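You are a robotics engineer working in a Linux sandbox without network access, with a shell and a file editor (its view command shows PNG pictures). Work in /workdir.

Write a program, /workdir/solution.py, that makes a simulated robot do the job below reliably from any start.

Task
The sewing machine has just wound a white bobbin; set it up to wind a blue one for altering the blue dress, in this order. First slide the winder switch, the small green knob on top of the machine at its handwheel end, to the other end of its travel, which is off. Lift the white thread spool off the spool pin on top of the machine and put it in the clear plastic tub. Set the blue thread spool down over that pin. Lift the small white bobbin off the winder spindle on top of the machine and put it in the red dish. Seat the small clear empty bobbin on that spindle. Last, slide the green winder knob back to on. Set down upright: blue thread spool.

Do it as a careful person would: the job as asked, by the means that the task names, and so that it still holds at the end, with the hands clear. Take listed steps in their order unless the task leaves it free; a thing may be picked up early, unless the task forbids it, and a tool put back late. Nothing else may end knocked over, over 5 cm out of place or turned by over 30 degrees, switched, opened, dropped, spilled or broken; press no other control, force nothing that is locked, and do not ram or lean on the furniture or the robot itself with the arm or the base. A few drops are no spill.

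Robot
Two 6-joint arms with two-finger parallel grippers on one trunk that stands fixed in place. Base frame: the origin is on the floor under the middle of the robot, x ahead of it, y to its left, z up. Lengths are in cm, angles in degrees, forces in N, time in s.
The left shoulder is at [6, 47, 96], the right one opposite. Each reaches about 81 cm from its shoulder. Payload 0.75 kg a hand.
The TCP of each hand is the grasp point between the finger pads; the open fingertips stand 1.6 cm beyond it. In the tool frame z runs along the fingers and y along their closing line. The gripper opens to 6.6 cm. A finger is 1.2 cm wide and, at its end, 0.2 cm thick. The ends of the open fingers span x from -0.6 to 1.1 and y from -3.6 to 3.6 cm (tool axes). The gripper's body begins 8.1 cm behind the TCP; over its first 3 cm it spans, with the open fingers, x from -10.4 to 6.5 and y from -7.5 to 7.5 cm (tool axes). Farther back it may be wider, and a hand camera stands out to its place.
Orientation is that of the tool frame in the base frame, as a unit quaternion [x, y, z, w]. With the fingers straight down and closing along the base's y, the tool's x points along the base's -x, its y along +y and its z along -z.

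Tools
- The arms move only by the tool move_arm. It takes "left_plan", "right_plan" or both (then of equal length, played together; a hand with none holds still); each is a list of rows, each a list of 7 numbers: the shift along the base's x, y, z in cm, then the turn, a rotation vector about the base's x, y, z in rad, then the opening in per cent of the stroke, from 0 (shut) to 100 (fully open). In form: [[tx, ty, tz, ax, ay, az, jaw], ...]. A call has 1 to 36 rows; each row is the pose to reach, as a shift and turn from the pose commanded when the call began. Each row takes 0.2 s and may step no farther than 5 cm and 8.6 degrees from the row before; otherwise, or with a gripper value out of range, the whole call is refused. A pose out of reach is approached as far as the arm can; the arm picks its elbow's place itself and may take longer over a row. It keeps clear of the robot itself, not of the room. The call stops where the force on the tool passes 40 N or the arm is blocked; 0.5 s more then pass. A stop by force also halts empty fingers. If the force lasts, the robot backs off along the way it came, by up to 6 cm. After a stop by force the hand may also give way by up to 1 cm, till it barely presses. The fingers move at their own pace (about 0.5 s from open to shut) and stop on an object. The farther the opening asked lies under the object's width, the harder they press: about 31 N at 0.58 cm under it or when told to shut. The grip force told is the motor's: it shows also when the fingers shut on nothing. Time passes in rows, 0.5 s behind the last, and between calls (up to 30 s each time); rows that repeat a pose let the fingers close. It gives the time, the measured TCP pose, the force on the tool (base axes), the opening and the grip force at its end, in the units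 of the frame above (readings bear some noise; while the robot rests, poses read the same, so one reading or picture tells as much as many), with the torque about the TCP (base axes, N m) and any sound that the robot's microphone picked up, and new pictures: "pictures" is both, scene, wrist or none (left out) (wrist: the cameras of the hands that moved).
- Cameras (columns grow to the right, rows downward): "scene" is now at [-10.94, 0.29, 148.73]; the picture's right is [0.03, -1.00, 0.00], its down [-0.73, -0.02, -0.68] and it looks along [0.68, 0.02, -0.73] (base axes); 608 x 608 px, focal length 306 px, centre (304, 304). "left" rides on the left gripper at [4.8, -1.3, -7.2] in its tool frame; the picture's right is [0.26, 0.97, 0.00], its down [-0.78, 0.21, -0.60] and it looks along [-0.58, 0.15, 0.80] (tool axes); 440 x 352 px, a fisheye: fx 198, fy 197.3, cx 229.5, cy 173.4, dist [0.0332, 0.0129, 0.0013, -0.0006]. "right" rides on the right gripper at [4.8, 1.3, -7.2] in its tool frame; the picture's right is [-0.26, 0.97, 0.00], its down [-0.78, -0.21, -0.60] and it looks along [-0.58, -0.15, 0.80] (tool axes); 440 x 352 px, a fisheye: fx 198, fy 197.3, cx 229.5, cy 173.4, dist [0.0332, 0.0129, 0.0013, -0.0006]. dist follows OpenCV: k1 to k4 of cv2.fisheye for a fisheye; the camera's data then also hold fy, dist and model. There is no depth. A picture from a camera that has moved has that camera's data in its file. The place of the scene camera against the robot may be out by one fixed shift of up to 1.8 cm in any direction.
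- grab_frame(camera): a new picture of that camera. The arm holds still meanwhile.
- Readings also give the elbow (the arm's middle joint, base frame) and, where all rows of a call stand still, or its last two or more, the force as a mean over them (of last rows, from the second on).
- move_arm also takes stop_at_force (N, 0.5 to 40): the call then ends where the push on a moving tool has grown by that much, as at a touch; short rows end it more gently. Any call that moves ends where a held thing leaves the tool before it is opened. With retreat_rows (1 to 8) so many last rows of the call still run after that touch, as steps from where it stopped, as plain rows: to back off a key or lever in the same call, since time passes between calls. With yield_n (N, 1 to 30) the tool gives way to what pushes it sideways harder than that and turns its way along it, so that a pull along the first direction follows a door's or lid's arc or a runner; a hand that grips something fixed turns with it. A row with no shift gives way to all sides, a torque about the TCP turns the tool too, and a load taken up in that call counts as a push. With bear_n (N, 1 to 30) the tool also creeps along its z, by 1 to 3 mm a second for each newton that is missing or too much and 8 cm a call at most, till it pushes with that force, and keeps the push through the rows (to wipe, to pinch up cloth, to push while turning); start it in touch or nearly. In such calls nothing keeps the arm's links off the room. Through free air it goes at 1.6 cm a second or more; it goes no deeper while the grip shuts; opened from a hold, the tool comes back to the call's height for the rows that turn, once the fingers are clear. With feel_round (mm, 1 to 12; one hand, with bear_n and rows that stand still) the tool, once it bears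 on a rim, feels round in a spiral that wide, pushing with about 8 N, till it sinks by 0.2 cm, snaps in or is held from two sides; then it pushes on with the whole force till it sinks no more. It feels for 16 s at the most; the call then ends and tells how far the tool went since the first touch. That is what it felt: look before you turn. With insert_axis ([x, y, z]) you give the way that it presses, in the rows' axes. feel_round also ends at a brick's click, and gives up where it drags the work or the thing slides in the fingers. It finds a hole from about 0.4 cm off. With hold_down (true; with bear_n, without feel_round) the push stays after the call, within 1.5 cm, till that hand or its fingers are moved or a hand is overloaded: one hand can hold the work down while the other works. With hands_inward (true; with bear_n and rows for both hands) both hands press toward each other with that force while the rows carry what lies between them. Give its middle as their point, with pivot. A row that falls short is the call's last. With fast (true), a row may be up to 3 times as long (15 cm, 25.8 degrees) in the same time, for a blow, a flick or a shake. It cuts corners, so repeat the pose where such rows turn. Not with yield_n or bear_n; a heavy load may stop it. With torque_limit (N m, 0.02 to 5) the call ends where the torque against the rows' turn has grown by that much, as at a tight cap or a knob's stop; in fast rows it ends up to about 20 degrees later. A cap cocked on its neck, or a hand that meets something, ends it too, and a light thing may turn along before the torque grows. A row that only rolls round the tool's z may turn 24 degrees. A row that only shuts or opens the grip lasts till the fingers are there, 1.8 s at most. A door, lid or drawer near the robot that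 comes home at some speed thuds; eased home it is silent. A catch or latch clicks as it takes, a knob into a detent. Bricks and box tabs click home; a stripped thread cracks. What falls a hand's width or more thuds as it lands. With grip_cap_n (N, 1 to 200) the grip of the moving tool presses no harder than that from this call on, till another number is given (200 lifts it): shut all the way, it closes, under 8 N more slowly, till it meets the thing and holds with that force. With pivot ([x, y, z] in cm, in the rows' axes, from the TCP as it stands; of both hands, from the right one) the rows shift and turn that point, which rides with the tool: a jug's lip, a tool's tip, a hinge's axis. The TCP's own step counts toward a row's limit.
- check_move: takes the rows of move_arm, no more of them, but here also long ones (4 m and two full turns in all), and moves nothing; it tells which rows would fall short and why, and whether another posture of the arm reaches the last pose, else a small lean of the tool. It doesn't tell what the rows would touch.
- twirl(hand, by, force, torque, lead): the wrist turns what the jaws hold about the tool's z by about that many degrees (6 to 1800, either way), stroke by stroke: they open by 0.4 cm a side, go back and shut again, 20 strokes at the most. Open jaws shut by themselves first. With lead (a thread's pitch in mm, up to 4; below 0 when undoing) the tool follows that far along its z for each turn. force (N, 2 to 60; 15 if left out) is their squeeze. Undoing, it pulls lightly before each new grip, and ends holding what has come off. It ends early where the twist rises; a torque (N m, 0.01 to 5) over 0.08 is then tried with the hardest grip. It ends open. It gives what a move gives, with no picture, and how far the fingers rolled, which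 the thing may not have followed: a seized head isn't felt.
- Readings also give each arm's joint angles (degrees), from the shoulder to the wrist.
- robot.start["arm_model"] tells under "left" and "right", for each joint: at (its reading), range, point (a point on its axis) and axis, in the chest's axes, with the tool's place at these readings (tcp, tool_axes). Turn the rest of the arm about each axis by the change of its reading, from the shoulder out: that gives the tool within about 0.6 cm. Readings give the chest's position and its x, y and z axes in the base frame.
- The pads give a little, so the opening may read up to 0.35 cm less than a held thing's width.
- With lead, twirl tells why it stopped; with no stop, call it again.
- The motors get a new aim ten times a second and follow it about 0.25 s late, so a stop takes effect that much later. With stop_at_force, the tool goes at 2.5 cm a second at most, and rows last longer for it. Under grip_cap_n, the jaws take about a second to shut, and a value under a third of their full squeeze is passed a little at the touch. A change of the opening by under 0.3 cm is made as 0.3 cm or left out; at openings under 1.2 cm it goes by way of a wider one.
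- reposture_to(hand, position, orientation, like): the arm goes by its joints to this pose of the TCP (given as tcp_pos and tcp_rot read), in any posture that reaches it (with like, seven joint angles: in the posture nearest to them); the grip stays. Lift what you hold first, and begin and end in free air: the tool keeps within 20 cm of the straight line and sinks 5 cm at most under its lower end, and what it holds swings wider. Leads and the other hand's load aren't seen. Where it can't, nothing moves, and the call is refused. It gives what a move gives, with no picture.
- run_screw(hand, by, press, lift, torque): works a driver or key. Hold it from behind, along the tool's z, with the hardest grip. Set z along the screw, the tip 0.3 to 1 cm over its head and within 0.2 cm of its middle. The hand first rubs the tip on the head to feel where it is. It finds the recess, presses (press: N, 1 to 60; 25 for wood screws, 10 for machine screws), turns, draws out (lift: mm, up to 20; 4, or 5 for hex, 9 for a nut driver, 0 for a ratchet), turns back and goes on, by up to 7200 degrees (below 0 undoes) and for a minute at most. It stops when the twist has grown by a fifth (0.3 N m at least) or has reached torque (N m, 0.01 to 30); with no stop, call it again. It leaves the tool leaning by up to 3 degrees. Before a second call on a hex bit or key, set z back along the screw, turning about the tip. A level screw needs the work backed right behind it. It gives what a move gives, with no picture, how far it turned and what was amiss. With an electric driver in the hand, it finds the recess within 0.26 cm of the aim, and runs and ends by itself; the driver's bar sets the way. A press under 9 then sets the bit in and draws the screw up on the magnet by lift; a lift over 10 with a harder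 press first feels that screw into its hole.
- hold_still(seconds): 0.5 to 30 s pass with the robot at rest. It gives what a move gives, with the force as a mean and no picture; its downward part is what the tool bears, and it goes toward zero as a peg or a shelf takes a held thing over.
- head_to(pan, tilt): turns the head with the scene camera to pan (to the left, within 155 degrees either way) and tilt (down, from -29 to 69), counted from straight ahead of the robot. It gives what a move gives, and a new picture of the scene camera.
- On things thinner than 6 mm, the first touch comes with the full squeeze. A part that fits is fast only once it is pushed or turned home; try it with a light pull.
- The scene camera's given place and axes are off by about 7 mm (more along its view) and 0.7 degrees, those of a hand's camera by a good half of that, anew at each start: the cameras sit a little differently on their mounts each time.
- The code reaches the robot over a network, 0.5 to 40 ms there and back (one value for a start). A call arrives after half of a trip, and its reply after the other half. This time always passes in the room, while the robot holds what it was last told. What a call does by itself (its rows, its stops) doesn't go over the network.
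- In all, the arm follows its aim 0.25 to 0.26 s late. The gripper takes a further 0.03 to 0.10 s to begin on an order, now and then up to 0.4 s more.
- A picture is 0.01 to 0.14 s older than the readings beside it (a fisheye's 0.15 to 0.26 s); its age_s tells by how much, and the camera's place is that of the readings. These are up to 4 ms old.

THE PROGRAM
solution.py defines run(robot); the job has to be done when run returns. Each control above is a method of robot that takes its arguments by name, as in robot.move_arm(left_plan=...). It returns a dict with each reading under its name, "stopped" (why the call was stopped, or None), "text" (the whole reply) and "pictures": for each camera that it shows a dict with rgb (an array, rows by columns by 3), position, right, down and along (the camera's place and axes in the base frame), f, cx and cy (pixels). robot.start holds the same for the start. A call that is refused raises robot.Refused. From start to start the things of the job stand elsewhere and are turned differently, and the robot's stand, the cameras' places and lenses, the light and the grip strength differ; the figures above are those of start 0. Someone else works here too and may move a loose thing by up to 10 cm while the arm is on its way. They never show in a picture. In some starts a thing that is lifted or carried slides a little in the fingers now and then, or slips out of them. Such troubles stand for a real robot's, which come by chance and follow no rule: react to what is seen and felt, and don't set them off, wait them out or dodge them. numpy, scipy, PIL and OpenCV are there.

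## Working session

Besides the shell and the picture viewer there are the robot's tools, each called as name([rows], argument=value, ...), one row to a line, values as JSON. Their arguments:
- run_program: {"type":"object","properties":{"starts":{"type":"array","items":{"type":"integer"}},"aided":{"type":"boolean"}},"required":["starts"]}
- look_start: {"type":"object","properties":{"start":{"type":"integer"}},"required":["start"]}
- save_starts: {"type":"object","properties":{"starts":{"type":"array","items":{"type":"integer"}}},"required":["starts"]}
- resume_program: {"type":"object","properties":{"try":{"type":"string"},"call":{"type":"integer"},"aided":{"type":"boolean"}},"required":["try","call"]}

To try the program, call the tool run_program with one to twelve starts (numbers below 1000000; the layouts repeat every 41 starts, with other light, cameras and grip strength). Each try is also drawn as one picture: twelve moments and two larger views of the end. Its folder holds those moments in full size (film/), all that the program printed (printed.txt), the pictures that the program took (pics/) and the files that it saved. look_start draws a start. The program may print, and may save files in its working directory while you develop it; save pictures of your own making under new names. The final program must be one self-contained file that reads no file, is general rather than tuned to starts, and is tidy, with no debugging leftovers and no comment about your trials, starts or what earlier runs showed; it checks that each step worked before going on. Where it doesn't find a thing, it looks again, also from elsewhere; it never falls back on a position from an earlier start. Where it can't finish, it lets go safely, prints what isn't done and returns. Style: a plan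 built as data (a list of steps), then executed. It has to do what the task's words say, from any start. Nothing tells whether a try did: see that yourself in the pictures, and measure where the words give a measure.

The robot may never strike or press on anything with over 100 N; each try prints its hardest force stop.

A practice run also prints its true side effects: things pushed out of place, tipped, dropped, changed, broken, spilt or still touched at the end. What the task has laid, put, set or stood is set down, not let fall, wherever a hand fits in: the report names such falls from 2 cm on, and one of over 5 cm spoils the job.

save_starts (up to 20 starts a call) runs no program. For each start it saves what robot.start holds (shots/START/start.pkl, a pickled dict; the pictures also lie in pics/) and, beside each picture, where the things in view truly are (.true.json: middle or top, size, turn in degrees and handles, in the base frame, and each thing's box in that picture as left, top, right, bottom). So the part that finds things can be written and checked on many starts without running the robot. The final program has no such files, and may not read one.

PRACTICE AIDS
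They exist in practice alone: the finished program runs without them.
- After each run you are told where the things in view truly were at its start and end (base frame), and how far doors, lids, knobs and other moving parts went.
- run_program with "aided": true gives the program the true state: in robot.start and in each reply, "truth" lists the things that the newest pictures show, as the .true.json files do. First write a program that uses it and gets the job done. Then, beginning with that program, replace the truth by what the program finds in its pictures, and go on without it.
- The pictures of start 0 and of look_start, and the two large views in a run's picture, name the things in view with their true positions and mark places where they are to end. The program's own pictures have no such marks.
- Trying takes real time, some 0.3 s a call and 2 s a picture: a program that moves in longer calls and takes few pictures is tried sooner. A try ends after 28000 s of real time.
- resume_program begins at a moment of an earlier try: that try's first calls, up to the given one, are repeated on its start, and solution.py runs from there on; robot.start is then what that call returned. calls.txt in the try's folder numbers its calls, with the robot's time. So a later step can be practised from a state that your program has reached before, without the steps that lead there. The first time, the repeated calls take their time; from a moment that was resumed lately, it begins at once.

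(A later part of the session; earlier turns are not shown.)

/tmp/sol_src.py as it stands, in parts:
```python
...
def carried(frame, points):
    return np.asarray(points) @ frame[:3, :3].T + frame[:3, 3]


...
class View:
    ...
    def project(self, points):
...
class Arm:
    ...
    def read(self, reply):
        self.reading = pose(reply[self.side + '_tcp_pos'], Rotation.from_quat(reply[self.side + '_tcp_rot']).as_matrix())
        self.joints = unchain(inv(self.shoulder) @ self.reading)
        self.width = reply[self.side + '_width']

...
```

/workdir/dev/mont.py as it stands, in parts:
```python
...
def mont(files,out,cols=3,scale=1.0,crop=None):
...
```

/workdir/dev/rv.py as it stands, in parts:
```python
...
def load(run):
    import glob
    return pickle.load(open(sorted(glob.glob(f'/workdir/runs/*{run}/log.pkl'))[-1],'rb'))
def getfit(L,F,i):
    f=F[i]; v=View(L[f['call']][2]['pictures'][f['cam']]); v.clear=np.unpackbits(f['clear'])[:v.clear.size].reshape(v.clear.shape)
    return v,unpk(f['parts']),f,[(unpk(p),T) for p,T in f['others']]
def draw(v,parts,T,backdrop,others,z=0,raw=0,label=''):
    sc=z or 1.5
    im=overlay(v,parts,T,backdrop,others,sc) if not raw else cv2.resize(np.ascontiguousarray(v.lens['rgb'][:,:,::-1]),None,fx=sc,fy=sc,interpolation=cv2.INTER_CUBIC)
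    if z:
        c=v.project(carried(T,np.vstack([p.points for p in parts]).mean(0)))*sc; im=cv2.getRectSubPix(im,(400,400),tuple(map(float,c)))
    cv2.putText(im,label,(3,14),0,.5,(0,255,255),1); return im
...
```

View /tmp/m.png

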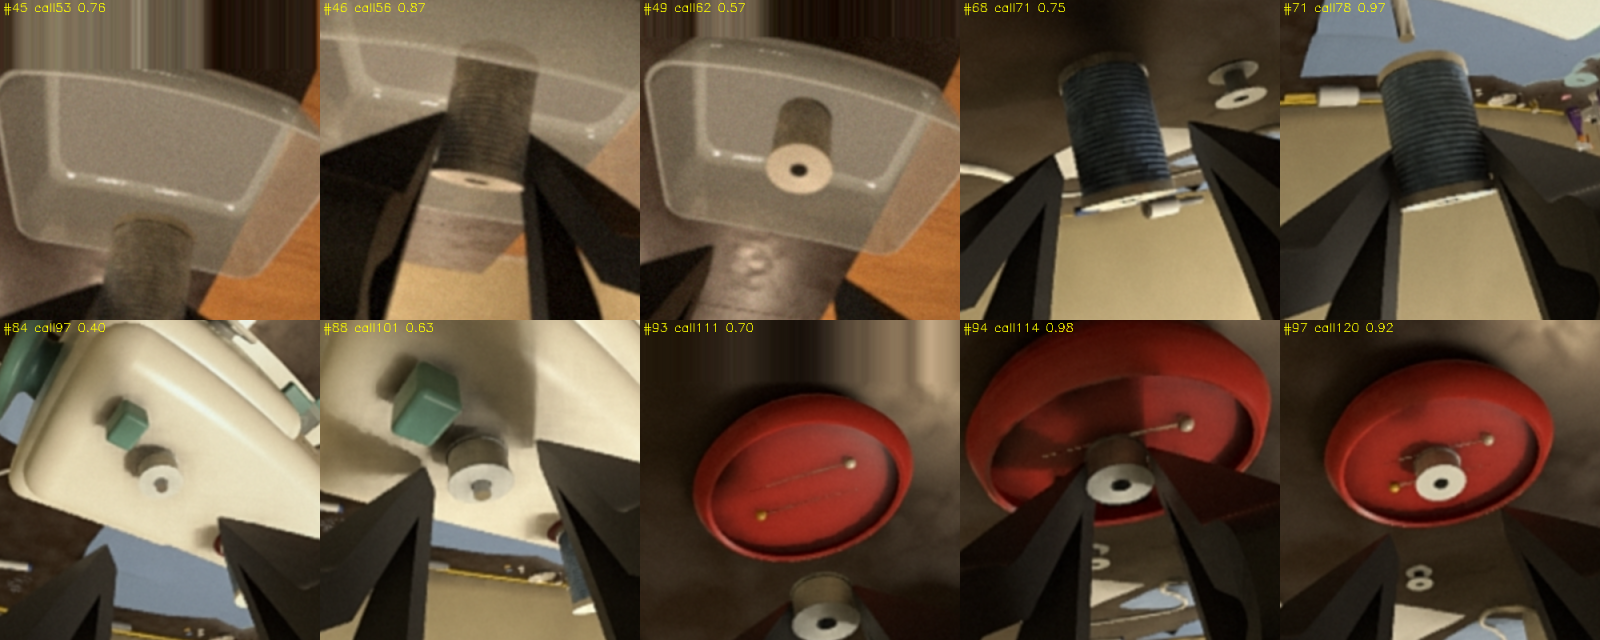

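run_program(starts=[0,1,2,3,6,15])

```text
start 0: the program ran to its end; ended at 357 s after 172 calls; force stops 0; side effects: none; picture: runs/008_start0/film.png
truly, at the start (base frame, cm): winder switch middle [51.0, -17.2, 104.9], slid to 1.4 (shut 0.0, open 1.4); thread spool middle [53.0, -6.0, 106.4], turned -90.0 degrees; notions tub middle [41.0, 42.9, 78.5], turned 103.0 degrees; thread spool middle [53.2, -36.2, 78.1], turned -65.0 degrees; spool pin top [53.0, -6.0, 104.3], turned -90.0 degrees; wound bobbin middle [51.0, -14.5, 105.0], turned -90.0 degrees; pin dish middle [39.2, -38.3, 77.5], turned -71.0 degrees; bobbin winder top [51.0, -14.5, 104.4], turned -90.0 degrees; handwheel middle [51.5, -22.1, 98.8], turned to -0.0 degrees (shut 0.0, open 360.0); stitch pattern dial middle [43.8, -14.3, 98.1], turned to 0.0 degrees (shut 0.0, open 90.0); stitch length dial middle [43.8, -14.3, 90.5], turned to 0.0 degrees (shut 0.0, open 180.0)
truly, at the end (base frame, cm): winder switch middle [51.0, -17.2, 104.9], slid to 1.4 (shut 0.0, open 1.4); thread spool middle [41.2, 42.8, 78.5], turned -2.0 degrees; notions tub middle [41.1, 42.9, 78.5], turned 103.0 degrees; thread spool middle [53.0, -6.1, 106.4], turned -85.0 degrees; spool pin top [53.0, -6.0, 104.3], turned -90.0 degrees; wound bobbin middle [40.0, -38.0, 78.9], turned -103.0 degrees; pin dish middle [39.2, -38.3, 77.5], turned -71.0 degrees; empty bobbin middle [51.0, -14.5, 105.0], turned -11.0 degrees; bobbin winder top [51.0, -14.5, 104.4], turned -90.0 degrees; handwheel middle [51.5, -22.1, 98.8], turned to 0.0 degrees (shut 0.0, open 360.0); stitch pattern dial middle [43.8, -14.3, 98.1], turned to 0.0 degrees (shut 0.0, open 90.0); power switch middle [48.0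, -21.1, 86.4], slid to -0.0 (shut 0.0, open 1.4); stitch length dial middle [43.8, -14.3, 90.5], turned to 0.0 degrees (shut 0.0, open 180.0)
truly, parts that move: winder switch slides from 0 (shut) to 14 (open) mm: 14 at the start, -0 to 14 on the way, 14 at the end; handwheel turns from 0 (shut) to 360 (open) degrees: -0 at the start, -0 to -0 on the way, 0 at the end; stitch pattern dial turns from 0 (shut) to 90 (open) degrees: 0 at the start, 0 to 0 on the way, 0 at the end; stitch length dial turns from 0 (shut) to 180 (open) degrees: 0 at the start, 0 to 0 on the way, 0 at the end; reverse lever slides from 0 (shut) to 12 (open) mm: -0 at the start, -0 to -0 on the way, -0 at the end; presser foot lever turns from 0 (shut) to 20 (open) degrees: 19.9 at the start, 19.5 to 19.9 on the way, 19.5 at the end; start button slides from 0 (shut) to 2 (open) mm: -0 at the start, -0 to -0 on the way, -0 at the end; needle slides from 0 (shut) to 29 (open) mm: 0.9 at the start, 0.9 to 1.3 on the way, 1.3 at the end
not seen white spool
calls 172 cpu 103 troubles ['read_switch the winder knob is not to be seen']

start 1: the program ran to its end; ended at 417 s after 213 calls; force stops 0; side effects: none; picture: runs/008_start1/film.png
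truly, at the start (base frame, cm): thread spool middle [53.0, -6.0, 106.4], turned -90.0 degrees; notions tub middle [40.8, 54.5, 78.5], turned -94.0 degrees; thread spool middle [48.0, -30.6, 78.1], turned 172.0 degrees; spool pin top [53.0, -6.0, 104.3], turned -90.0 degrees; wound bobbin middle [51.0, -14.5, 105.0], turned -90.0 degrees; pin dish middle [37.1, -32.4, 77.5], turned -110.0 degrees; empty bobbin middle [49.6, -38.7, 76.6], turned -172.0 degrees; bobbin winder top [51.0, -14.5, 104.4], turned -90.0 degrees; handwheel middle [51.5, -22.1, 98.8], turned to -0.0 degrees (shut 0.0, open 360.0); stitch pattern dial middle [43.8, -14.3, 98.1], turned to 0.0 degrees (shut 0.0, open 90.0); power switch middle [48.0, -21.1, 86.4], slid to -0.0 (shut 0.0, open 1.4); stitch length dial middle [43.8, -14.3, 90.5], turned to 0.0 degrees (shut 0.0, open 180.0)
truly, at the end (base frame, cm): thread spool middle [41.7, 54.6, 78.5], turned -51.0 degrees; notions tub middle [40.7, 54.5, 78.5], turned -94.0 degrees; thread spool middle [53.1, -5.9, 106.4], turned 142.0 degrees; spool pin top [53.0, -6.0, 104.3], turned -90.0 degrees; wound bobbin middle [37.3, -32.1, 79.0], turned -152.0 degrees; pin dish middle [37.1, -32.4, 77.5], turned -110.0 degrees; empty bobbin middle [51.0, -14.5, 105.0], turned 177.0 degrees; bobbin winder top [51.0, -14.5, 104.4], turned -90.0 degrees; handwheel middle [51.5, -22.1, 98.8], turned to 0.0 degrees (shut 0.0, open 360.0); stitch pattern dial middle [43.8, -14.3, 98.1], turned to 0.0 degrees (shut 0.0, open 90.0); winder spindle middle [51.0, -14.5, 104.8], turned to 52.4 degrees (shut 0.0, open 360.0); power switch middle [48.0, -21.1, 86.4], slid to -0.0 (shut 0.0, open 1.4); stitch length dial middle [43.8, -14.3, 90.5], turned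 to 0.0 degrees (shut 0.0, open 180.0)
truly, parts that move: handwheel turns from 0 (shut) to 360 (open) degrees: -0 at the start, -0 to -0 on the way, 0 at the end; stitch pattern dial turns from 0 (shut) to 90 (open) degrees: 0 at the start, 0 to 0 on the way, 0 at the end; power switch slides from 0 (shut) to 14 (open) mm: -0 at the start, -0 to -0 on the way, -0 at the end; stitch length dial turns from 0 (shut) to 180 (open) degrees: 0 at the start, 0 to 0 on the way, 0 at the end; reverse lever slides from 0 (shut) to 12 (open) mm: -0 at the start, -0 to -0 on the way, -0 at the end; presser foot lever turns from 0 (shut) to 20 (open) degrees: 19.9 at the start, 19.6 to 19.9 on the way, 19.6 at the end; start button slides from 0 (shut) to 2 (open) mm: -0 at the start, -0 to -0 on the way, -0 at the end; winder switch slides from 0 (shut) to 14 (open) mm: 14 at the start, -0 to 14 on the way, 14 at the end
not seen white spool
calls 213 cpu 113 troubles []

start 2: the program ran to its end; ended at 410 s after 204 calls; force stops 0; side effects: none; picture: runs/008_start2/film.png
truly, at the start (base frame, cm): winder switch middle [46.0, -22.2, 104.9], slid to 1.4 (shut 0.0, open 1.4); thread spool middle [48.0, -11.0, 106.4], turned -90.0 degrees; notions tub middle [45.1, 53.1, 78.5], turned -112.0 degrees; thread spool middle [37.1, -32.9, 78.1], turned 61.0 degrees; spool pin top [48.0, -11.0, 104.3], turned -90.0 degrees; wound bobbin middle [46.0, -19.5, 105.0], turned -90.0 degrees; pin dish middle [40.2, -45.6, 77.5], turned 62.0 degrees; empty bobbin middle [42.2, -35.4, 76.6], turned 42.0 degrees; bobbin winder top [46.0, -19.5, 104.4], turned -90.0 degrees; handwheel middle [46.5, -27.1, 98.8], turned to -0.0 degrees (shut 0.0, open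 360.0); stitch pattern dial middle [38.8, -19.3, 98.1], turned to 0.0 degrees (shut 0.0, open 90.0); power switch middle [43.0, -26.1, 86.4], slid to -0.0 (shut 0.0, open 1.4); stitch length dial middle [38.8, -19.3, 90.5], turned to 0.0 degrees (shut 0.0, open 180.0); reverse lever middle [39.9, -11.1, 96.9], slid to -0.0 (shut 0.0, open 1.2)
truly, at the end (base frame, cm): winder switch middle [44.6, -22.2, 104.9], slid to 0.0 (shut 0.0, open 1.4); thread spool middle [45.4, 53.1, 78.5], turned -83.0 degrees; notions tub middle [45.2, 53.1, 78.5], turned -112.0 degrees; thread spool middle [48.1, -10.9, 106.4], turned 110.0 degrees; spool pin top [48.0, -11.0, 104.3], turned -90.0 degrees; wound bobbin middle [40.8, -45.5, 79.0], turned -175.0 degrees; pin dish middle [40.2, -45.6, 77.5], turned 62.0 degrees; empty bobbin middle [46.0, -19.5, 105.0], turned 24.0 degrees; bobbin winder top [46.0, -19.5, 104.4], turned -90.0 degrees; handwheel middle [46.5, -27.1, 98.8], turned to 0.0 degrees (shut 0.0, open 360.0); sewing machine cord middle [63.8, -37.9, 76.9]; white pocket piece middle [62.0, -37.5, 76.1], its own corners [[57.3, -30.7, 76.1], [55.9, -41.5, 76.1], [66.4, -44.0, 76.5], [67.8, -33.3, 76.3]], 100% lying open; power switch middle [43.0, -26.1, 86.4], slid to -0.0 (shut 0.0, open 1.4); sewing pin middle [41.2, -46.0, 78.3], turned 62.0 degrees; sewing machine plug middle [65.0, -60.0, 80.9], turned -90.0 degrees; stitch pattern dial middle [38.8, -19.3, 98.1], turned to 0.0 degrees (shut 0.0, open 90.0)
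truly, parts that move: winder switch slides from 0 (shut) to 14 (open) mm: 14 at the start, -0 to 14 on the way, 0 at the end; handwheel turns from 0 (shut) to 360 (open) degrees: -0 at the start, -0 to -0 on the way, 0 at the end; stitch pattern dial turns from 0 (shut) to 90 (open) degrees: 0 at the start, 0 to 0 on the way, 0 at the end; power switch slides from 0 (shut) to 14 (open) mm: -0 at the start, -0 to -0 on the way, -0 at the end; stitch length dial turns from 0 (shut) to 180 (open) degrees: 0 at the start, 0 to 0 on the way, 0 at the end; reverse lever slides from 0 (shut) to 12 (open) mm: -0 at the start, -0 to -0 on the way, -0 at the end; presser foot lever turns from 0 (shut) to 20 (open) degrees: 19.9 at the start, 19.5 to 19.9 on the way, 19.5 at the end; winder spindle turns from 0 (shut) to 360 (open) degrees: -0 at the start, -4.6 to -0 on the way, -4.4 at the end
not done: seat the clear bobbin on the spindle - the clear bobbin is not to be seen
calls 204 cpu 115 troubles ['thread_onto the clear bobbin is not seen on its peg', 'survey the clear bobbin is not to be seen']

start 3: the program ran to its end; ended at 446 s after 283 calls; force stops 0; side effects: none; picture: runs/008_start3/film.png
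truly, at the start (base frame, cm): winder switch middle [51.0, -17.2, 104.9], slid to 1.4 (shut 0.0, open 1.4); thread spool middle [53.0, -6.0, 106.4], turned -90.0 degrees; notions tub middle [42.0, 59.7, 78.5], turned 60.0 degrees; thread spool middle [46.7, -28.8, 78.1], turned -126.0 degrees; spool pin top [53.0, -6.0, 104.3], turned -90.0 degrees; wound bobbin middle [51.0, -14.5, 105.0], turned -90.0 degrees; pin dish middle [37.7, -38.6, 77.5], turned -111.0 degrees; empty bobbin middle [55.5, -44.5, 76.6], turned 153.0 degrees; bobbin winder top [51.0, -14.5, 104.4], turned -90.0 degrees; handwheel middle [51.5, -22.1, 98.8], turned to -0.0 degrees (shut 0.0, open 360.0); stitch pattern dial middle [43.8, -14.3, 98.1], turned to 0.0 degrees (shut 0.0, open 90.0); stitch length dial middle [43.8, -14.3, 90.5], turned to 0.0 degrees (shut 0.0, open 180.0)
truly, at the end (base frame, cm): winder switch middle [49.6, -17.2, 104.9], slid to 0.0 (shut 0.0, open 1.4); thread spool middle [42.2, 59.8, 78.5], turned -69.0 degrees; notions tub middle [42.1, 59.7, 78.5], turned 60.0 degrees; thread spool middle [52.9, -6.1, 106.4], turned -176.0 degrees; spool pin top [53.0, -6.0, 104.3], turned -90.0 degrees; wound bobbin middle [38.1, -38.4, 78.9], turned -149.0 degrees; pin dish middle [37.7, -38.6, 77.5], turned -110.0 degrees; empty bobbin middle [51.0, -14.5, 105.0], turned -146.0 degrees; bobbin winder top [51.0, -14.5, 104.4], turned -90.0 degrees; winder spindle middle [51.0, -14.5, 104.8], turned to 2.9 degrees (shut 0.0, open 360.0); stitch pattern dial middle [43.8, -14.3, 98.1], turned to 0.0 degrees (shut 0.0, open 90.0); handwheel middle [51.5, -22.1, 98.8], turned to 0.0 degrees (shut 0.0, open 360.0); reverse lever middle [44.8, -6.1, 96.9], slid to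 -0.0 (shut 0.0, open 1.2); stitch length dial middle [43.8, -14.3, 90.5], turned to 0.0 degrees (shut 0.0, open 180.0); sewing machine middle [51.2, 0.5, 92.7], turned -90.0 degrees; presser foot lever middle [48.3, 2.8, 93.8], turned to 19.3 degrees (shut 0.0, open 20.0)
truly, parts that move: winder switch slides from 0 (shut) to 14 (open) mm: 14 at the start, -0 to 14 on the way, 0 at the end; handwheel turns from 0 (shut) to 360 (open) degrees: -0 at the start, -0 to -0 on the way, 0 at the end; stitch pattern dial turns from 0 (shut) to 90 (open) degrees: 0 at the start, 0 to 0 on the way, 0 at the end; stitch length dial turns from 0 (shut) to 180 (open) degrees: 0 at the start, 0 to 0 on the way, 0 at the end; reverse lever slides from 0 (shut) to 12 (open) mm: -0 at the start, -0 to -0 on the way, -0 at the end; presser foot lever turns from 0 (shut) to 20 (open) degrees: 19.9 at the start, 19.3 to 19.9 on the way, 19.3 at the end; start button slides from 0 (shut) to 2 (open) mm: -0 at the start, -0 to -0 on the way, -0 at the end; power switch slides from 0 (shut) to 14 (open) mm: -0 at the start, -0 to -0 on the way, -0 at the end
not done: seat the clear bobbin on the spindle - the clear bobbin is not seen on its peg
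calls 283 cpu 99 troubles ['thread_onto the clear bobbin does not go onto its peg', 'thread_onto the clear bobbin is not seen on its peg']

start 6: the program ran to its end; ended at 421 s after 242 calls; force stops 0; side effects: none; picture: runs/008_start6/film.png
truly, at the start (base frame, cm): winder switch middle [51.0, -17.2, 104.9], slid to 1.4 (shut 0.0, open 1.4); thread spool middle [53.0, -6.0, 106.4], turned -90.0 degrees; notions tub middle [44.4, 34.9, 78.5], turned 102.0 degrees; thread spool middle [49.5, -25.1, 78.1], turned 3.0 degrees; spool pin top [53.0, -6.0, 104.3], turned -90.0 degrees; wound bobbin middle [51.0, -14.5, 105.0], turned -90.0 degrees; pin dish middle [44.2, -37.8, 77.5], turned 176.0 degrees; empty bobbin middle [56.4, -37.1, 76.6], turned -139.0 degrees; bobbin winder top [51.0, -14.5, 104.4], turned -90.0 degrees; handwheel middle [51.5, -22.1, 98.8], turned to -0.0 degrees (shut 0.0, open 360.0); stitch pattern dial middle [43.8, -14.3, 98.1], turned to 0.0 degrees (shut 0.0, open 90.0); stitch length dial middle [43.8, -14.3, 90.5], turned to 0.0 degrees (shut 0.0, open 180.0)
truly, at the end (base frame, cm): winder switch middle [51.0, -17.2, 104.9], slid to 1.4 (shut 0.0, open 1.4); thread spool middle [44.4, 34.8, 78.5], turned -10.0 degrees; notions tub middle [44.7, 34.8, 78.5], turned 102.0 degrees; thread spool middle [53.1, -6.0, 106.4], turned -87.0 degrees; spool pin top [53.0, -6.0, 104.3], turned -90.0 degrees; wound bobbin middle [44.5, -38.0, 79.0], turned -102.0 degrees; pin dish middle [44.2, -37.8, 77.5], turned 176.0 degrees; empty bobbin middle [51.0, -14.5, 105.0], turned -139.0 degrees; bobbin winder top [51.0, -14.5, 104.4], turned -90.0 degrees; handwheel middle [51.5, -22.1, 98.8], turned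 to 0.0 degrees (shut 0.0, open 360.0); stitch pattern dial middle [43.8, -14.3, 98.1], turned to 0.0 degrees (shut 0.0, open 90.0); power switch middle [48.0, -21.1, 86.4], slid to -0.0 (shut 0.0, open 1.4); stitch length dial middle [43.8, -14.3, 90.5], turned to 0.0 degrees (shut 0.0, open 180.0)
truly, parts that move: winder switch slides from 0 (shut) to 14 (open) mm: 14 at the start, -0 to 14 on the way, 14 at the end; handwheel turns from 0 (shut) to 360 (open) degrees: -0 at the start, -0 to -0 on the way, 0 at the end; stitch pattern dial turns from 0 (shut) to 90 (open) degrees: 0 at the start, 0 to 0 on the way, 0 at the end; stitch length dial turns from 0 (shut) to 180 (open) degrees: 0 at the start, 0 to 0 on the way, 0 at the end; reverse lever slides from 0 (shut) to 12 (open) mm: -0 at the start, -0 to -0 on the way, -0 at the end; presser foot lever turns from 0 (shut) to 20 (open) degrees: 19.9 at the start, 19.4 to 19.9 on the way, 19.4 at the end; start button slides from 0 (shut) to 2 (open) mm: -0 at the start, -0 to -0 on the way, -0 at the end; power switch slides from 0 (shut) to 14 (open) mm: -0 at the start, -0 to -0 on the way, -0 at the end
calls 242 cpu 105 troubles []

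start 15: the program ran to its end; ended at 271 s after 131 calls; force stops 0; side effects: none; picture: runs/008_start15/film.png
truly, at the start (base frame, cm): winder switch middle [38.0, -69.4, 104.9], slid to 1.4 (shut 0.0, open 1.4); thread spool middle [47.4, -62.9, 106.4], turned -135.0 degrees; notions tub middle [72.9, -21.8, 78.5], turned -51.0 degrees; thread spool middle [34.6, -77.7, 78.1], turned 93.0 degrees; spool pin top [47.4, -62.9, 104.3], turned -135.0 degrees; pin dish middle [21.1, -77.5, 77.5], turned -133.0 degrees; empty bobbin middle [22.7, -85.8, 76.6], turned 169.0 degrees; bobbin winder top [40.0, -67.5, 104.4], turned -135.0 degrees; stitch pattern dial middle [35.0, -62.3, 98.1], turned to 0.0 degrees (shut 0.0, open 90.0); reverse lever middle [41.5, -57.2, 96.9], slid to -0.0 (shut 0.0, open 1.2); stitch length dial middle [35.0, -62.3, 90.5], turned to 0.0 degrees (shut 0.0, open 180.0); presser foot lever middle [50.3, -53.4, 93.8], turned to 19.9 degrees (shut 0.0, open 20.0); handwheel middle [34.9, -73.3, 98.8], turned to -0.0 degrees (shut 0.0, open 360.0); start button middle [53.8, -47.1, 93.1], slid to -0.0 (shut 0.0, open 0.2); sewing machine middle [50.7, -57.1, 92.7], turned -135.0 degrees; bobbin cover middle [51.4, -47.2, 83.3], slid to 0.0 (shut 0.0, open 3.8)
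truly, at the end (base frame, cm): winder switch middle [38.0, -69.4, 104.9], slid to 1.4 (shut 0.0, open 1.4); thread spool middle [73.2, -21.7, 78.5], turned -75.0 degrees; notions tub middle [73.1, -21.8, 78.5], turned -51.0 degrees; thread spool middle [47.4, -63.0, 106.4], turned 22.0 degrees; spool pin top [47.4, -62.9, 104.3], turned -135.0 degrees; wound bobbin middle [21.2, -77.8, 79.0], turned 180.0 degrees; pin dish middle [21.1, -77.5, 77.5], turned -133.0 degrees; bobbin winder top [40.0, -67.5, 104.4], turned -135.0 degrees; stitch pattern dial middle [35.0, -62.3, 98.1], turned to 0.0 degrees (shut 0.0, open 90.0); stitch length dial middle [35.0, -62.3, 90.5], turned to 0.0 degrees (shut 0.0, open 180.0); presser foot lever middle [50.3, -53.4, 93.8], turned to 19.6 degrees (shut 0.0, open 20.0); handwheel middle [34.9, -73.3, 98.8], turned to -0.0 degrees (shut 0.0, open 360.0); start button middle [53.8, -47.1, 93.1], slid to -0.0 (shut 0.0, open 0.2); sewing machine middle [50.7, -57.1, 92.7], turned -135.0 degrees; bobbin cover middle [51.4, -47.2, 83.3], slid to 0.0 (shut 0.0, open 3.8)
truly, parts that move: winder switch slides from 0 (shut) to 14 (open) mm: 14 at the start, -0 to 14 on the way, 14 at the end; stitch pattern dial turns from 0 (shut) to 90 (open) degrees: 0 at the start, 0 to 0 on the way, 0 at the end; reverse lever slides from 0 (shut) to 12 (open) mm: -0 at the start, -0 to -0 on the way, -0 at the end; stitch length dial turns from 0 (shut) to 180 (open) degrees: 0 at the start, 0 to 0 on the way, 0 at the end; presser foot lever turns from 0 (shut) to 20 (open) degrees: 19.9 at the start, 19.6 to 19.9 on the way, 19.6 at the end; handwheel turns from 0 (shut) to 360 (open) degrees: -0 at the start, -0 to -0 on the way, -0 at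 the end; start button slides from 0 (shut) to 2 (open) mm: -0 at the start, -0 to -0 on the way, -0 at the end; bobbin cover slides from 0 (shut) to 38 (open) mm: 0 at the start, 0 to 0 on the way, 0 at the end
not seen white spool
calls 131 cpu 69 troubles []
```

```bash
cd /workdir/dev; cat > /tmp/a.py <<'E'
import sys; sys.path.insert(0,'/workdir/dev')
from rv import *
ims=[]
for run in ['007_start4','008_start2','008_start3','008_start1']:
    L,F=load(run)
    idx=[i for i,f in enumerate(F) if not isinstance(f['parts'],tuple) and len(f['parts'])==5 and f['parts'][1][0]=='pale' and f['res'][3]>60]
    held=[i for i in idx if F[i]['backdrop']=='any' and not F[i]['others']]
    last=[i for i in idx if F[i]['backdrop']=='any' and F[i]['others']]
    for i in [idx[1],held[2],held[-1],last[-1]]:
        v,parts,f,others=getfit(L,F,i)
        ims.append(draw(v,parts,f['res'][0],f['backdrop'],others,5,1,f"{run} #{i} {f['res'][2]:.2f}"))
mont(ims,'/tmp/m.png',4,0.9)
E
python /tmp/a.py
```

```text
Traceback (most recent call last):
  File "/tmp/a.py", line 9, in <module>
    for i in [idx[1],held[2],held[-1],last[-1]]:
                                      ~~~~^^^^
IndexError: list index out of range
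```

View /tmp/m.png

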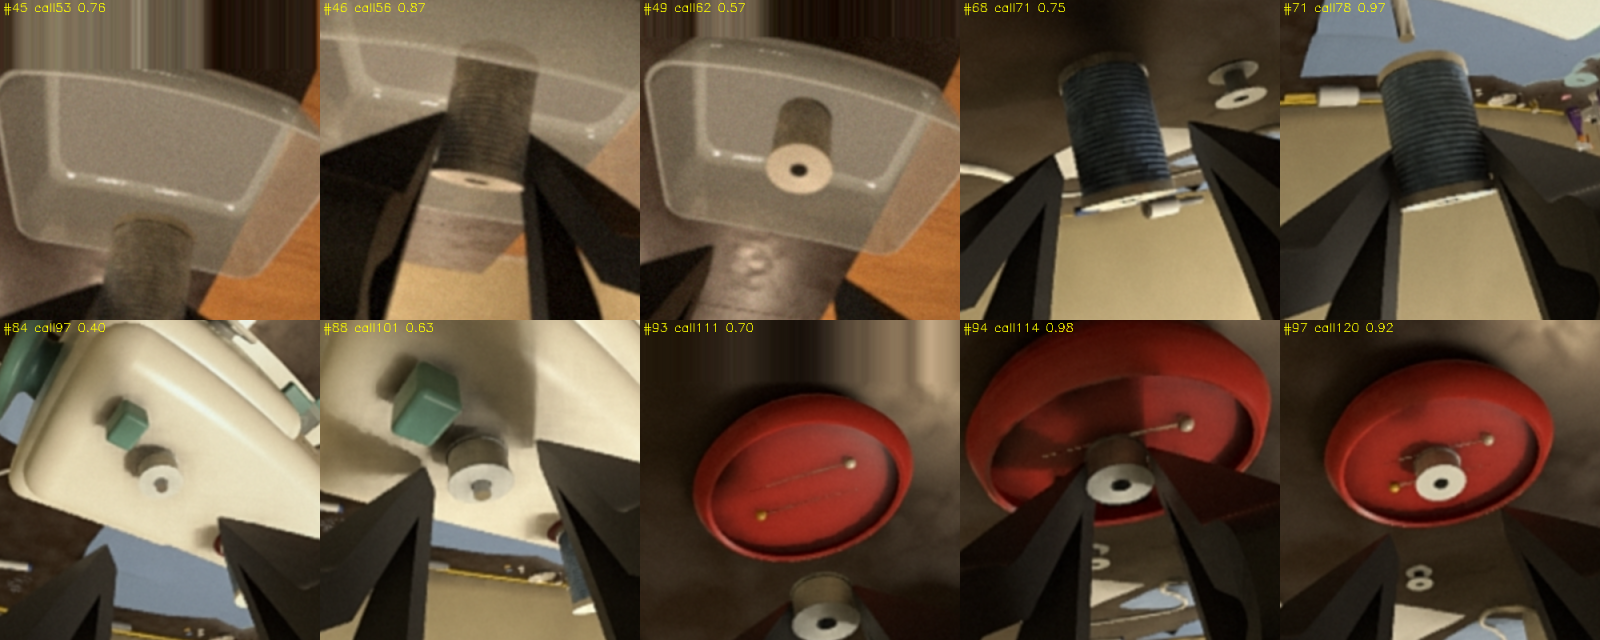

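```bash
cd /workdir/dev; sed -i "s/ and f\['res'\]\[3\]>60//; s/\[idx\[1\],held/[held[0]-2,held/" /tmp/a.py; python /tmp/a.py
```

```text
(no output)
```

View /tmp/m.png

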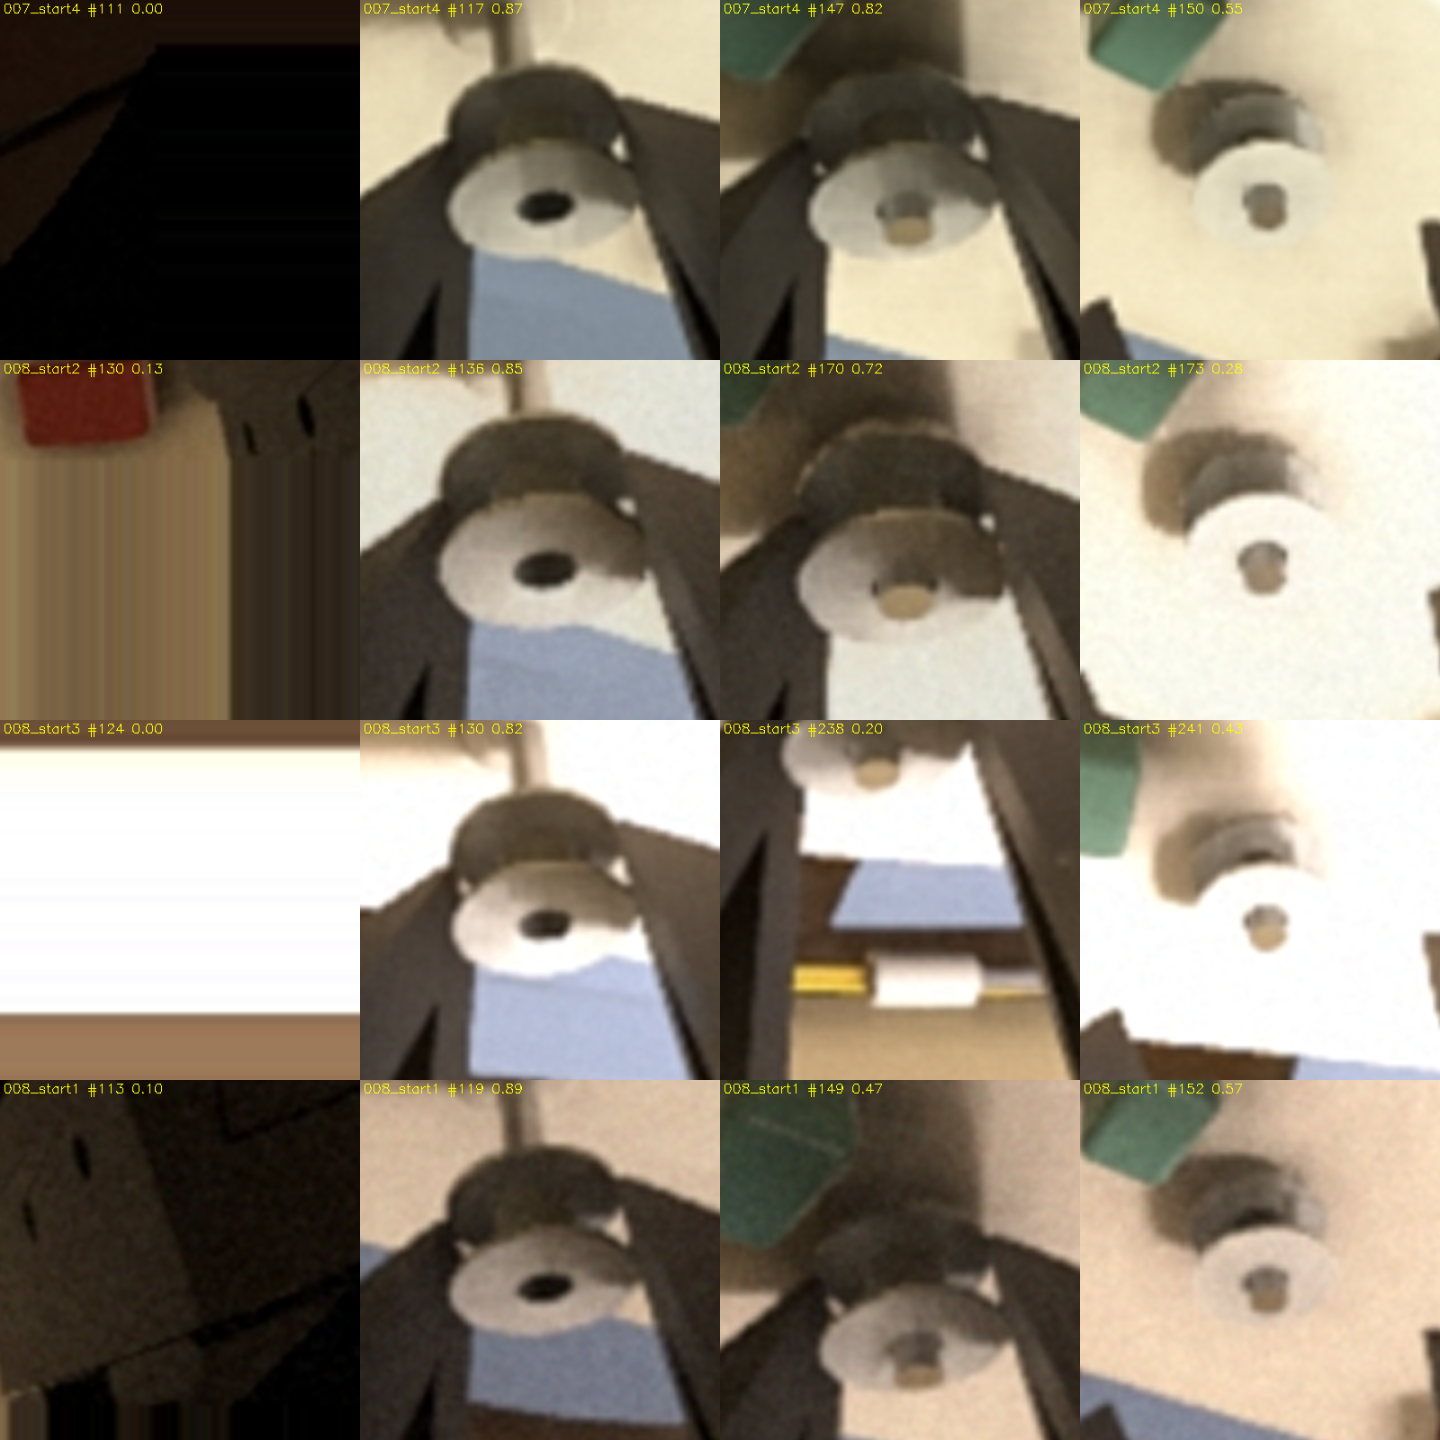

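```bash
cd /workdir/runs; for r in 007_start4 008_start*; do echo $r; awk '/== thread_onto/{on=1} /== let_go/{if(on){print "   SEATED", last; on=0}} on&&/choose/{print $0} on&&/ C at/{c=1} on&&/look/{ if(c){print "   after", $0}; c=0; last=$0}' $r/log.txt | sed 's/look [A-Za-z]* tool.*load//; s/  */ /g' | grep -v SEATED | cut -c1-120 | awk '{n++; if(n<=12) print}'; done
```

```text
007_start4
 choose (array([ 2. , 8.5, 28.3]), 40, 0)
 after blue spool grip [0.28 0. 0.85] tilt 49.3 foot [ 1.99 8.46 32.53] axis [0.12 0.04]
 after blue spool grip [0.28 0. 0.84] tilt 49.5 foot [ 1.85 8.37 28.37] axis [-0.14 0.08]
 choose (array([ 0. , 0. , 28.4]), 50, 0)
 after clear bobbin grip [ 0.32 -0.04 1.77] tilt 22.5 foot [ 0.12 0.1 29.9 ] axis [-1.3 -0.93]
 after clear bobbin grip [ 0.32 -0.04 1.76] tilt 22.3 foot [-0.11 -0.04 30.04] axis [-1.11 -1.07]
 after clear bobbin grip [ 0.32 -0.04 1.75] tilt 22.2 foot [-0.11 -0.1 30.08] axis [-0.62 -0.05]
 after clear bobbin grip [ 0.28 -0.04 1.73] tilt 21.2 foot [ 0.09 0.09 29.14] axis [-1. -0.78]
 after clear bobbin grip [ 0.29 -0.02 1.74] tilt 21.9 foot [ 0.06 0.08 28.31] axis [-0.2 0.49]
008_start0
 choose (array([ 2. , 8.5, 28.3]), 40, 0)
 after blue spool grip [0.29 0.01 0.96] tilt 49.8 foot [ 1.97 8.42 32.87] axis [-0.11 -0.22]
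 after blue spool grip [ 0.23 -0.02 1.21] tilt 53.5 foot [ 1.96 8.41 28.23] axis [2.57 2.07]
 choose (array([ 0. , 0. , 28.4]), 60, 0)
 after clear bobbin grip [ 0.66 -0.05 1.72] tilt 38.2 foot [ 0.12 0.15 29.04] axis [-0.4 -0.76]
 after clear bobbin grip [ 0.56 -0.04 1.78] tilt 36.5 foot [ 0.13 0.2 28.26] axis [-1.62 -1.59]
008_start1
 choose (array([ 2. , 8.5, 28.3]), 40, 0)
 after blue spool grip [ 0.07 -0.02 1. ] tilt 51.9 foot [ 2.03 8.6 32.6 ] axis [ 0.31 -0.16]
 after blue spool grip [ 0.06 -0.01 1. ] tilt 51.7 foot [ 2.07 8.57 28.27] axis [-0.56 -0.15]
 choose (array([ 0. , 0. , 28.4]), 50, 0)
 after clear bobbin grip [ 0.31 -0.04 1.77] tilt 24.0 foot [-0.02 -0.04 30.04] axis [-0.77 -0.54]
 after clear bobbin grip [ 0.31 -0.05 1.77] tilt 23.8 foot [ 0.08 0. 30.02] axis [-0.82 -0.7 ]
 after clear bobbin grip [ 0.31 -0.05 1.78] tilt 24.0 foot [ 0.04 0.05 30.01] axis [-1.01 -0.59]
 after clear bobbin grip [ 0.31 -0.05 1.77] tilt 24.0 foot [ 0.16 0.14 29.33] axis [-0.26 -0.2 ]
 after clear bobbin grip [ 0.35 -0.03 1.75] tilt 23.9 foot [ 0.12 0.11 28.54] axis [-1.04 -0.7 ]
 after clear bobbin grip [ 0.35 -0.04 1.74] tilt 24.5 foot [ 0.11 0.11 28.23] axis [-0.57 -0.36]
008_start15
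 choose (array([ 2. , 8.5, 28.3]), 20, 0)
 after blue spool grip [0.14 0.01 0.86] tilt 44.8 foot [ 2. 8.43 32.77] axis [-0.28 0.19]
 after blue spool grip [0.13 0. 0.87] tilt 44.9 foot [ 2.06 8.45 28.31] axis [-0.3 0.13]
 choose (array([ 0. , 0. , 28.4]), 50, 0)
 after clear bobbin grip [ 0.27 -0.04 1.79] tilt 29.4 foot [ 0.11 0.15 29.31] axis [-0.66 -0.32]
 after clear bobbin grip [ 0.31 -0.02 1.74] tilt 29.8 foot [ 0.08 0.09 28.57] axis [-0.63 -0.03]
 after clear bobbin grip [ 0.33 -0.04 1.68] tilt 30.3 foot [ 0.1 0.06 28.28] axis [-0.99 -0.59]
008_start2
 choose (array([ 2. , 8.5, 28.3]), 40, 0)
 after blue spool grip [0.12 0.01 0.92] tilt 35.3 foot [ 1.95 8.48 33.13] axis [-0.42 -0.46]
 after blue spool grip [0.12 0.01 0.93] tilt 35.3 foot [ 2.04 8.51 32.6 ] axis [-0.15 0.06]
 after blue spool grip [0.13 0.01 0.92] tilt 35.3 foot [ 2. 8.54 28.31] axis [-0.15 -0.47]
 choose (array([ 0. , 0. , 28.4]), 50, 0)
 after clear bobbin grip [ 0.3 -0.05 1.77] tilt 14.9 foot [ 0.04 0.08 30.01] axis [-1.59 -1.43]
 after clear bobbin grip [ 0.3 -0.05 1.76] tilt 14.7 foot [ 0.12 0. 29.98] axis [-1.24 -0.61]
 after clear bobbin grip [ 0.3 -0.05 1.76] tilt 14.7 foot [ 0.06 0.06 30.02] axis [-0.87 -0.84]
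 after clear bobbin grip [ 0.34 -0.05 1.72] tilt 15.3 foot [ 0.11 0.08 29.27] axis [0.14 0.45]
 after clear bobbin grip [ 0.3 -0.07 2.2 ] tilt 24.0 foot [ 0.2 0.16 27.96] axis [5.13 5.9 ]
008_start3
 choose (array([ 2. , 8.5, 28.3]), 40, 0)
 after blue spool grip [0.19 0. 0.89] tilt 49.3 foot [ 1.93 8.57 32.61] axis [ 0.18 -0.11]
 after blue spool grip [0.2 0. 0.87] tilt 49.1 foot [ 1.85 8.44 28.33] axis [-0.34 -0.47]
 choose (array([ 0. , 0. , 28.4]), 40, 0)
 after clear bobbin grip [ 0.28 -0.07 1.91] tilt 22.5 foot [ 0.05 0.05 29.98] axis [-1.3 -1. ]
 after clear bobbin grip [ 0.25 -0.07 1.96] tilt 20.0 foot [ 0.06 -0.02 29.96] axis [-1.01 -0.43]
 after clear bobbin grip [ 0.25 -0.07 1.96] tilt 19.9 foot [ 0.07 -0.03 29.95] axis [-0.42 -0.28]
 after clear bobbin grip [ 0.24 -0.07 1.97] tilt 19.7 foot [ 0.07 0.07 29.93] axis [-0.93 -0.61]
 after clear bobbin grip [ 0.24 -0.07 1.97] tilt 20.1 foot [-0. -0.04 29.97] axis [-0.9 -0.46]
 after clear bobbin grip [ 0.24 -0.07 1.96] tilt 19.4 foot [ 0.09 0.1 29.95] axis [-0.93 -0.78]
 after clear bobbin grip [ 0.25 -0.07 1.97] tilt 20.1 foot [ 0.09 -0.04 29.95] axis [-0.64 -0.31]
 after clear bobbin grip [ 0.24 -0.07 1.97] tilt 19.7 foot [ 0.09 0.02 29.96] axis [-0.67 -0.32]
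008_start6
 choose (array([ 2. , 8.5, 28.3]), 30, 0)
 after blue spool grip [ 0.17 -0. 0.85] tilt 57.2 foot [ 2.02 8.48 32.53] axis [0.38 0.26]
 after blue spool grip [ 0.16 -0.01 0.9 ] tilt 58.2 foot [ 1.96 8.49 28.27] axis [0.72 0.59]
 choose (array([ 0. , 0. , 28.4]), 40, 0)
 after clear bobbin grip [ 0.36 -0.03 1.77] tilt 22.8 foot [ 0.07 0.04 29.97] axis [-1.12 -0.87]
 after clear bobbin grip [ 0.35 -0.04 1.8 ] tilt 21.2 foot [ 0.1 0.07 29.97] axis [-2.33 -1.5 ]
 after clear bobbin grip [ 0.35 -0.03 1.75] tilt 19.5 foot [-0.06 -0.03 30.07] axis [-1.49 -1. ]
 after clear bobbin grip [ 0.35 -0.04 1.75] tilt 19.3 foot [ 0.17 0.12 29.72] axis [-1.43 -0.95]
 after clear bobbin grip [ 0.36 -0.03 1.7 ] tilt 19.0 foot [-0.13 -0.18 30.11] axis [-1.92 -1.07]
 after clear bobbin grip [ 0.39 -0.03 1.62] tilt 18.5 foot [ 0.01 0.03 30.11] axis [-1.61 -0.98]
 after clear bobbin grip [ 0.38 -0.03 1.66] tilt 18.9 foot [ 0.11 -0.03 30.08] axis [-1.11 -0.69]
 after clear bobbin grip [ 0.38 -0.03 1.68] tilt 19.2 foot [ 0.12 0.09 29.21] axis [0.05 0.21]
```

```bash
cd /workdir/dev; cat > runs.py <<'E'
import sys; sys.path.insert(0,'/workdir/dev')
from rv import *
import re
def kind(f):
    p=f['parts']
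    if isinstance(p,tuple): return 'machine'
    c='/'.join(str(x[0]) for x in p); h=p[0][1][:,2].max()
    return {'pale/blue/pale/lit/dark':'blue','pale/pale/pale/lit/dark':'clear','red':'dish','pale':'tub','green':'knob'}.get(c) or ('fingers' if len(p)==6 else 'wspool' if h>3 else 'wbob')
def crop(v,frame,pt,z,size=320,label=''):
    c=v.project(carried(frame,np.array(pt,float)))
    M=np.array([[z,0,size/2-z*c[0]],[0,z,size/2-z*c[1]]]); im=cv2.warpAffine(np.ascontiguousarray(v.lens['rgb'][:,:,::-1]),M,(size,size),flags=cv2.INTER_CUBIC)
    cv2.putText(im,label,(3,14),0,.45,(0,0,255),1); return im
E
cat > /tmp/a.py <<'E'
exec(open('/workdir/dev/runs.py').read())
ims=[]
for run in ['007_start4','008_start0','008_start1']:
    L,F=load(run); K=[kind(f) for f in F]
    wb=[i for i,k in enumerate(K) if k=='wbob']; cl=[i for i,k in enumerate(K) if k=='clear']
    held=[i for i in cl if F[i]['backdrop']=='any' and not F[i]['others']]
    hb=[i for i in wb if not F[i]['others']]
    for i,pt,z in [(wb[2],(0,0,.6),5),(hb[0],(0,0,.6),5),(hb[0]+1,(0,0,29),6),(held[1]+1,(0,0,29),6),(held[0]-1,(0,0,.6),5)]:
        v,parts,f,others=getfit(L,F,i); ims.append(crop(v,f['res'][0],pt,z,label=f'{run} {i}'))
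mont(ims,'/tmp/m.png',5,1)
E
python /tmp/a.py
```

```text
(no output)
```

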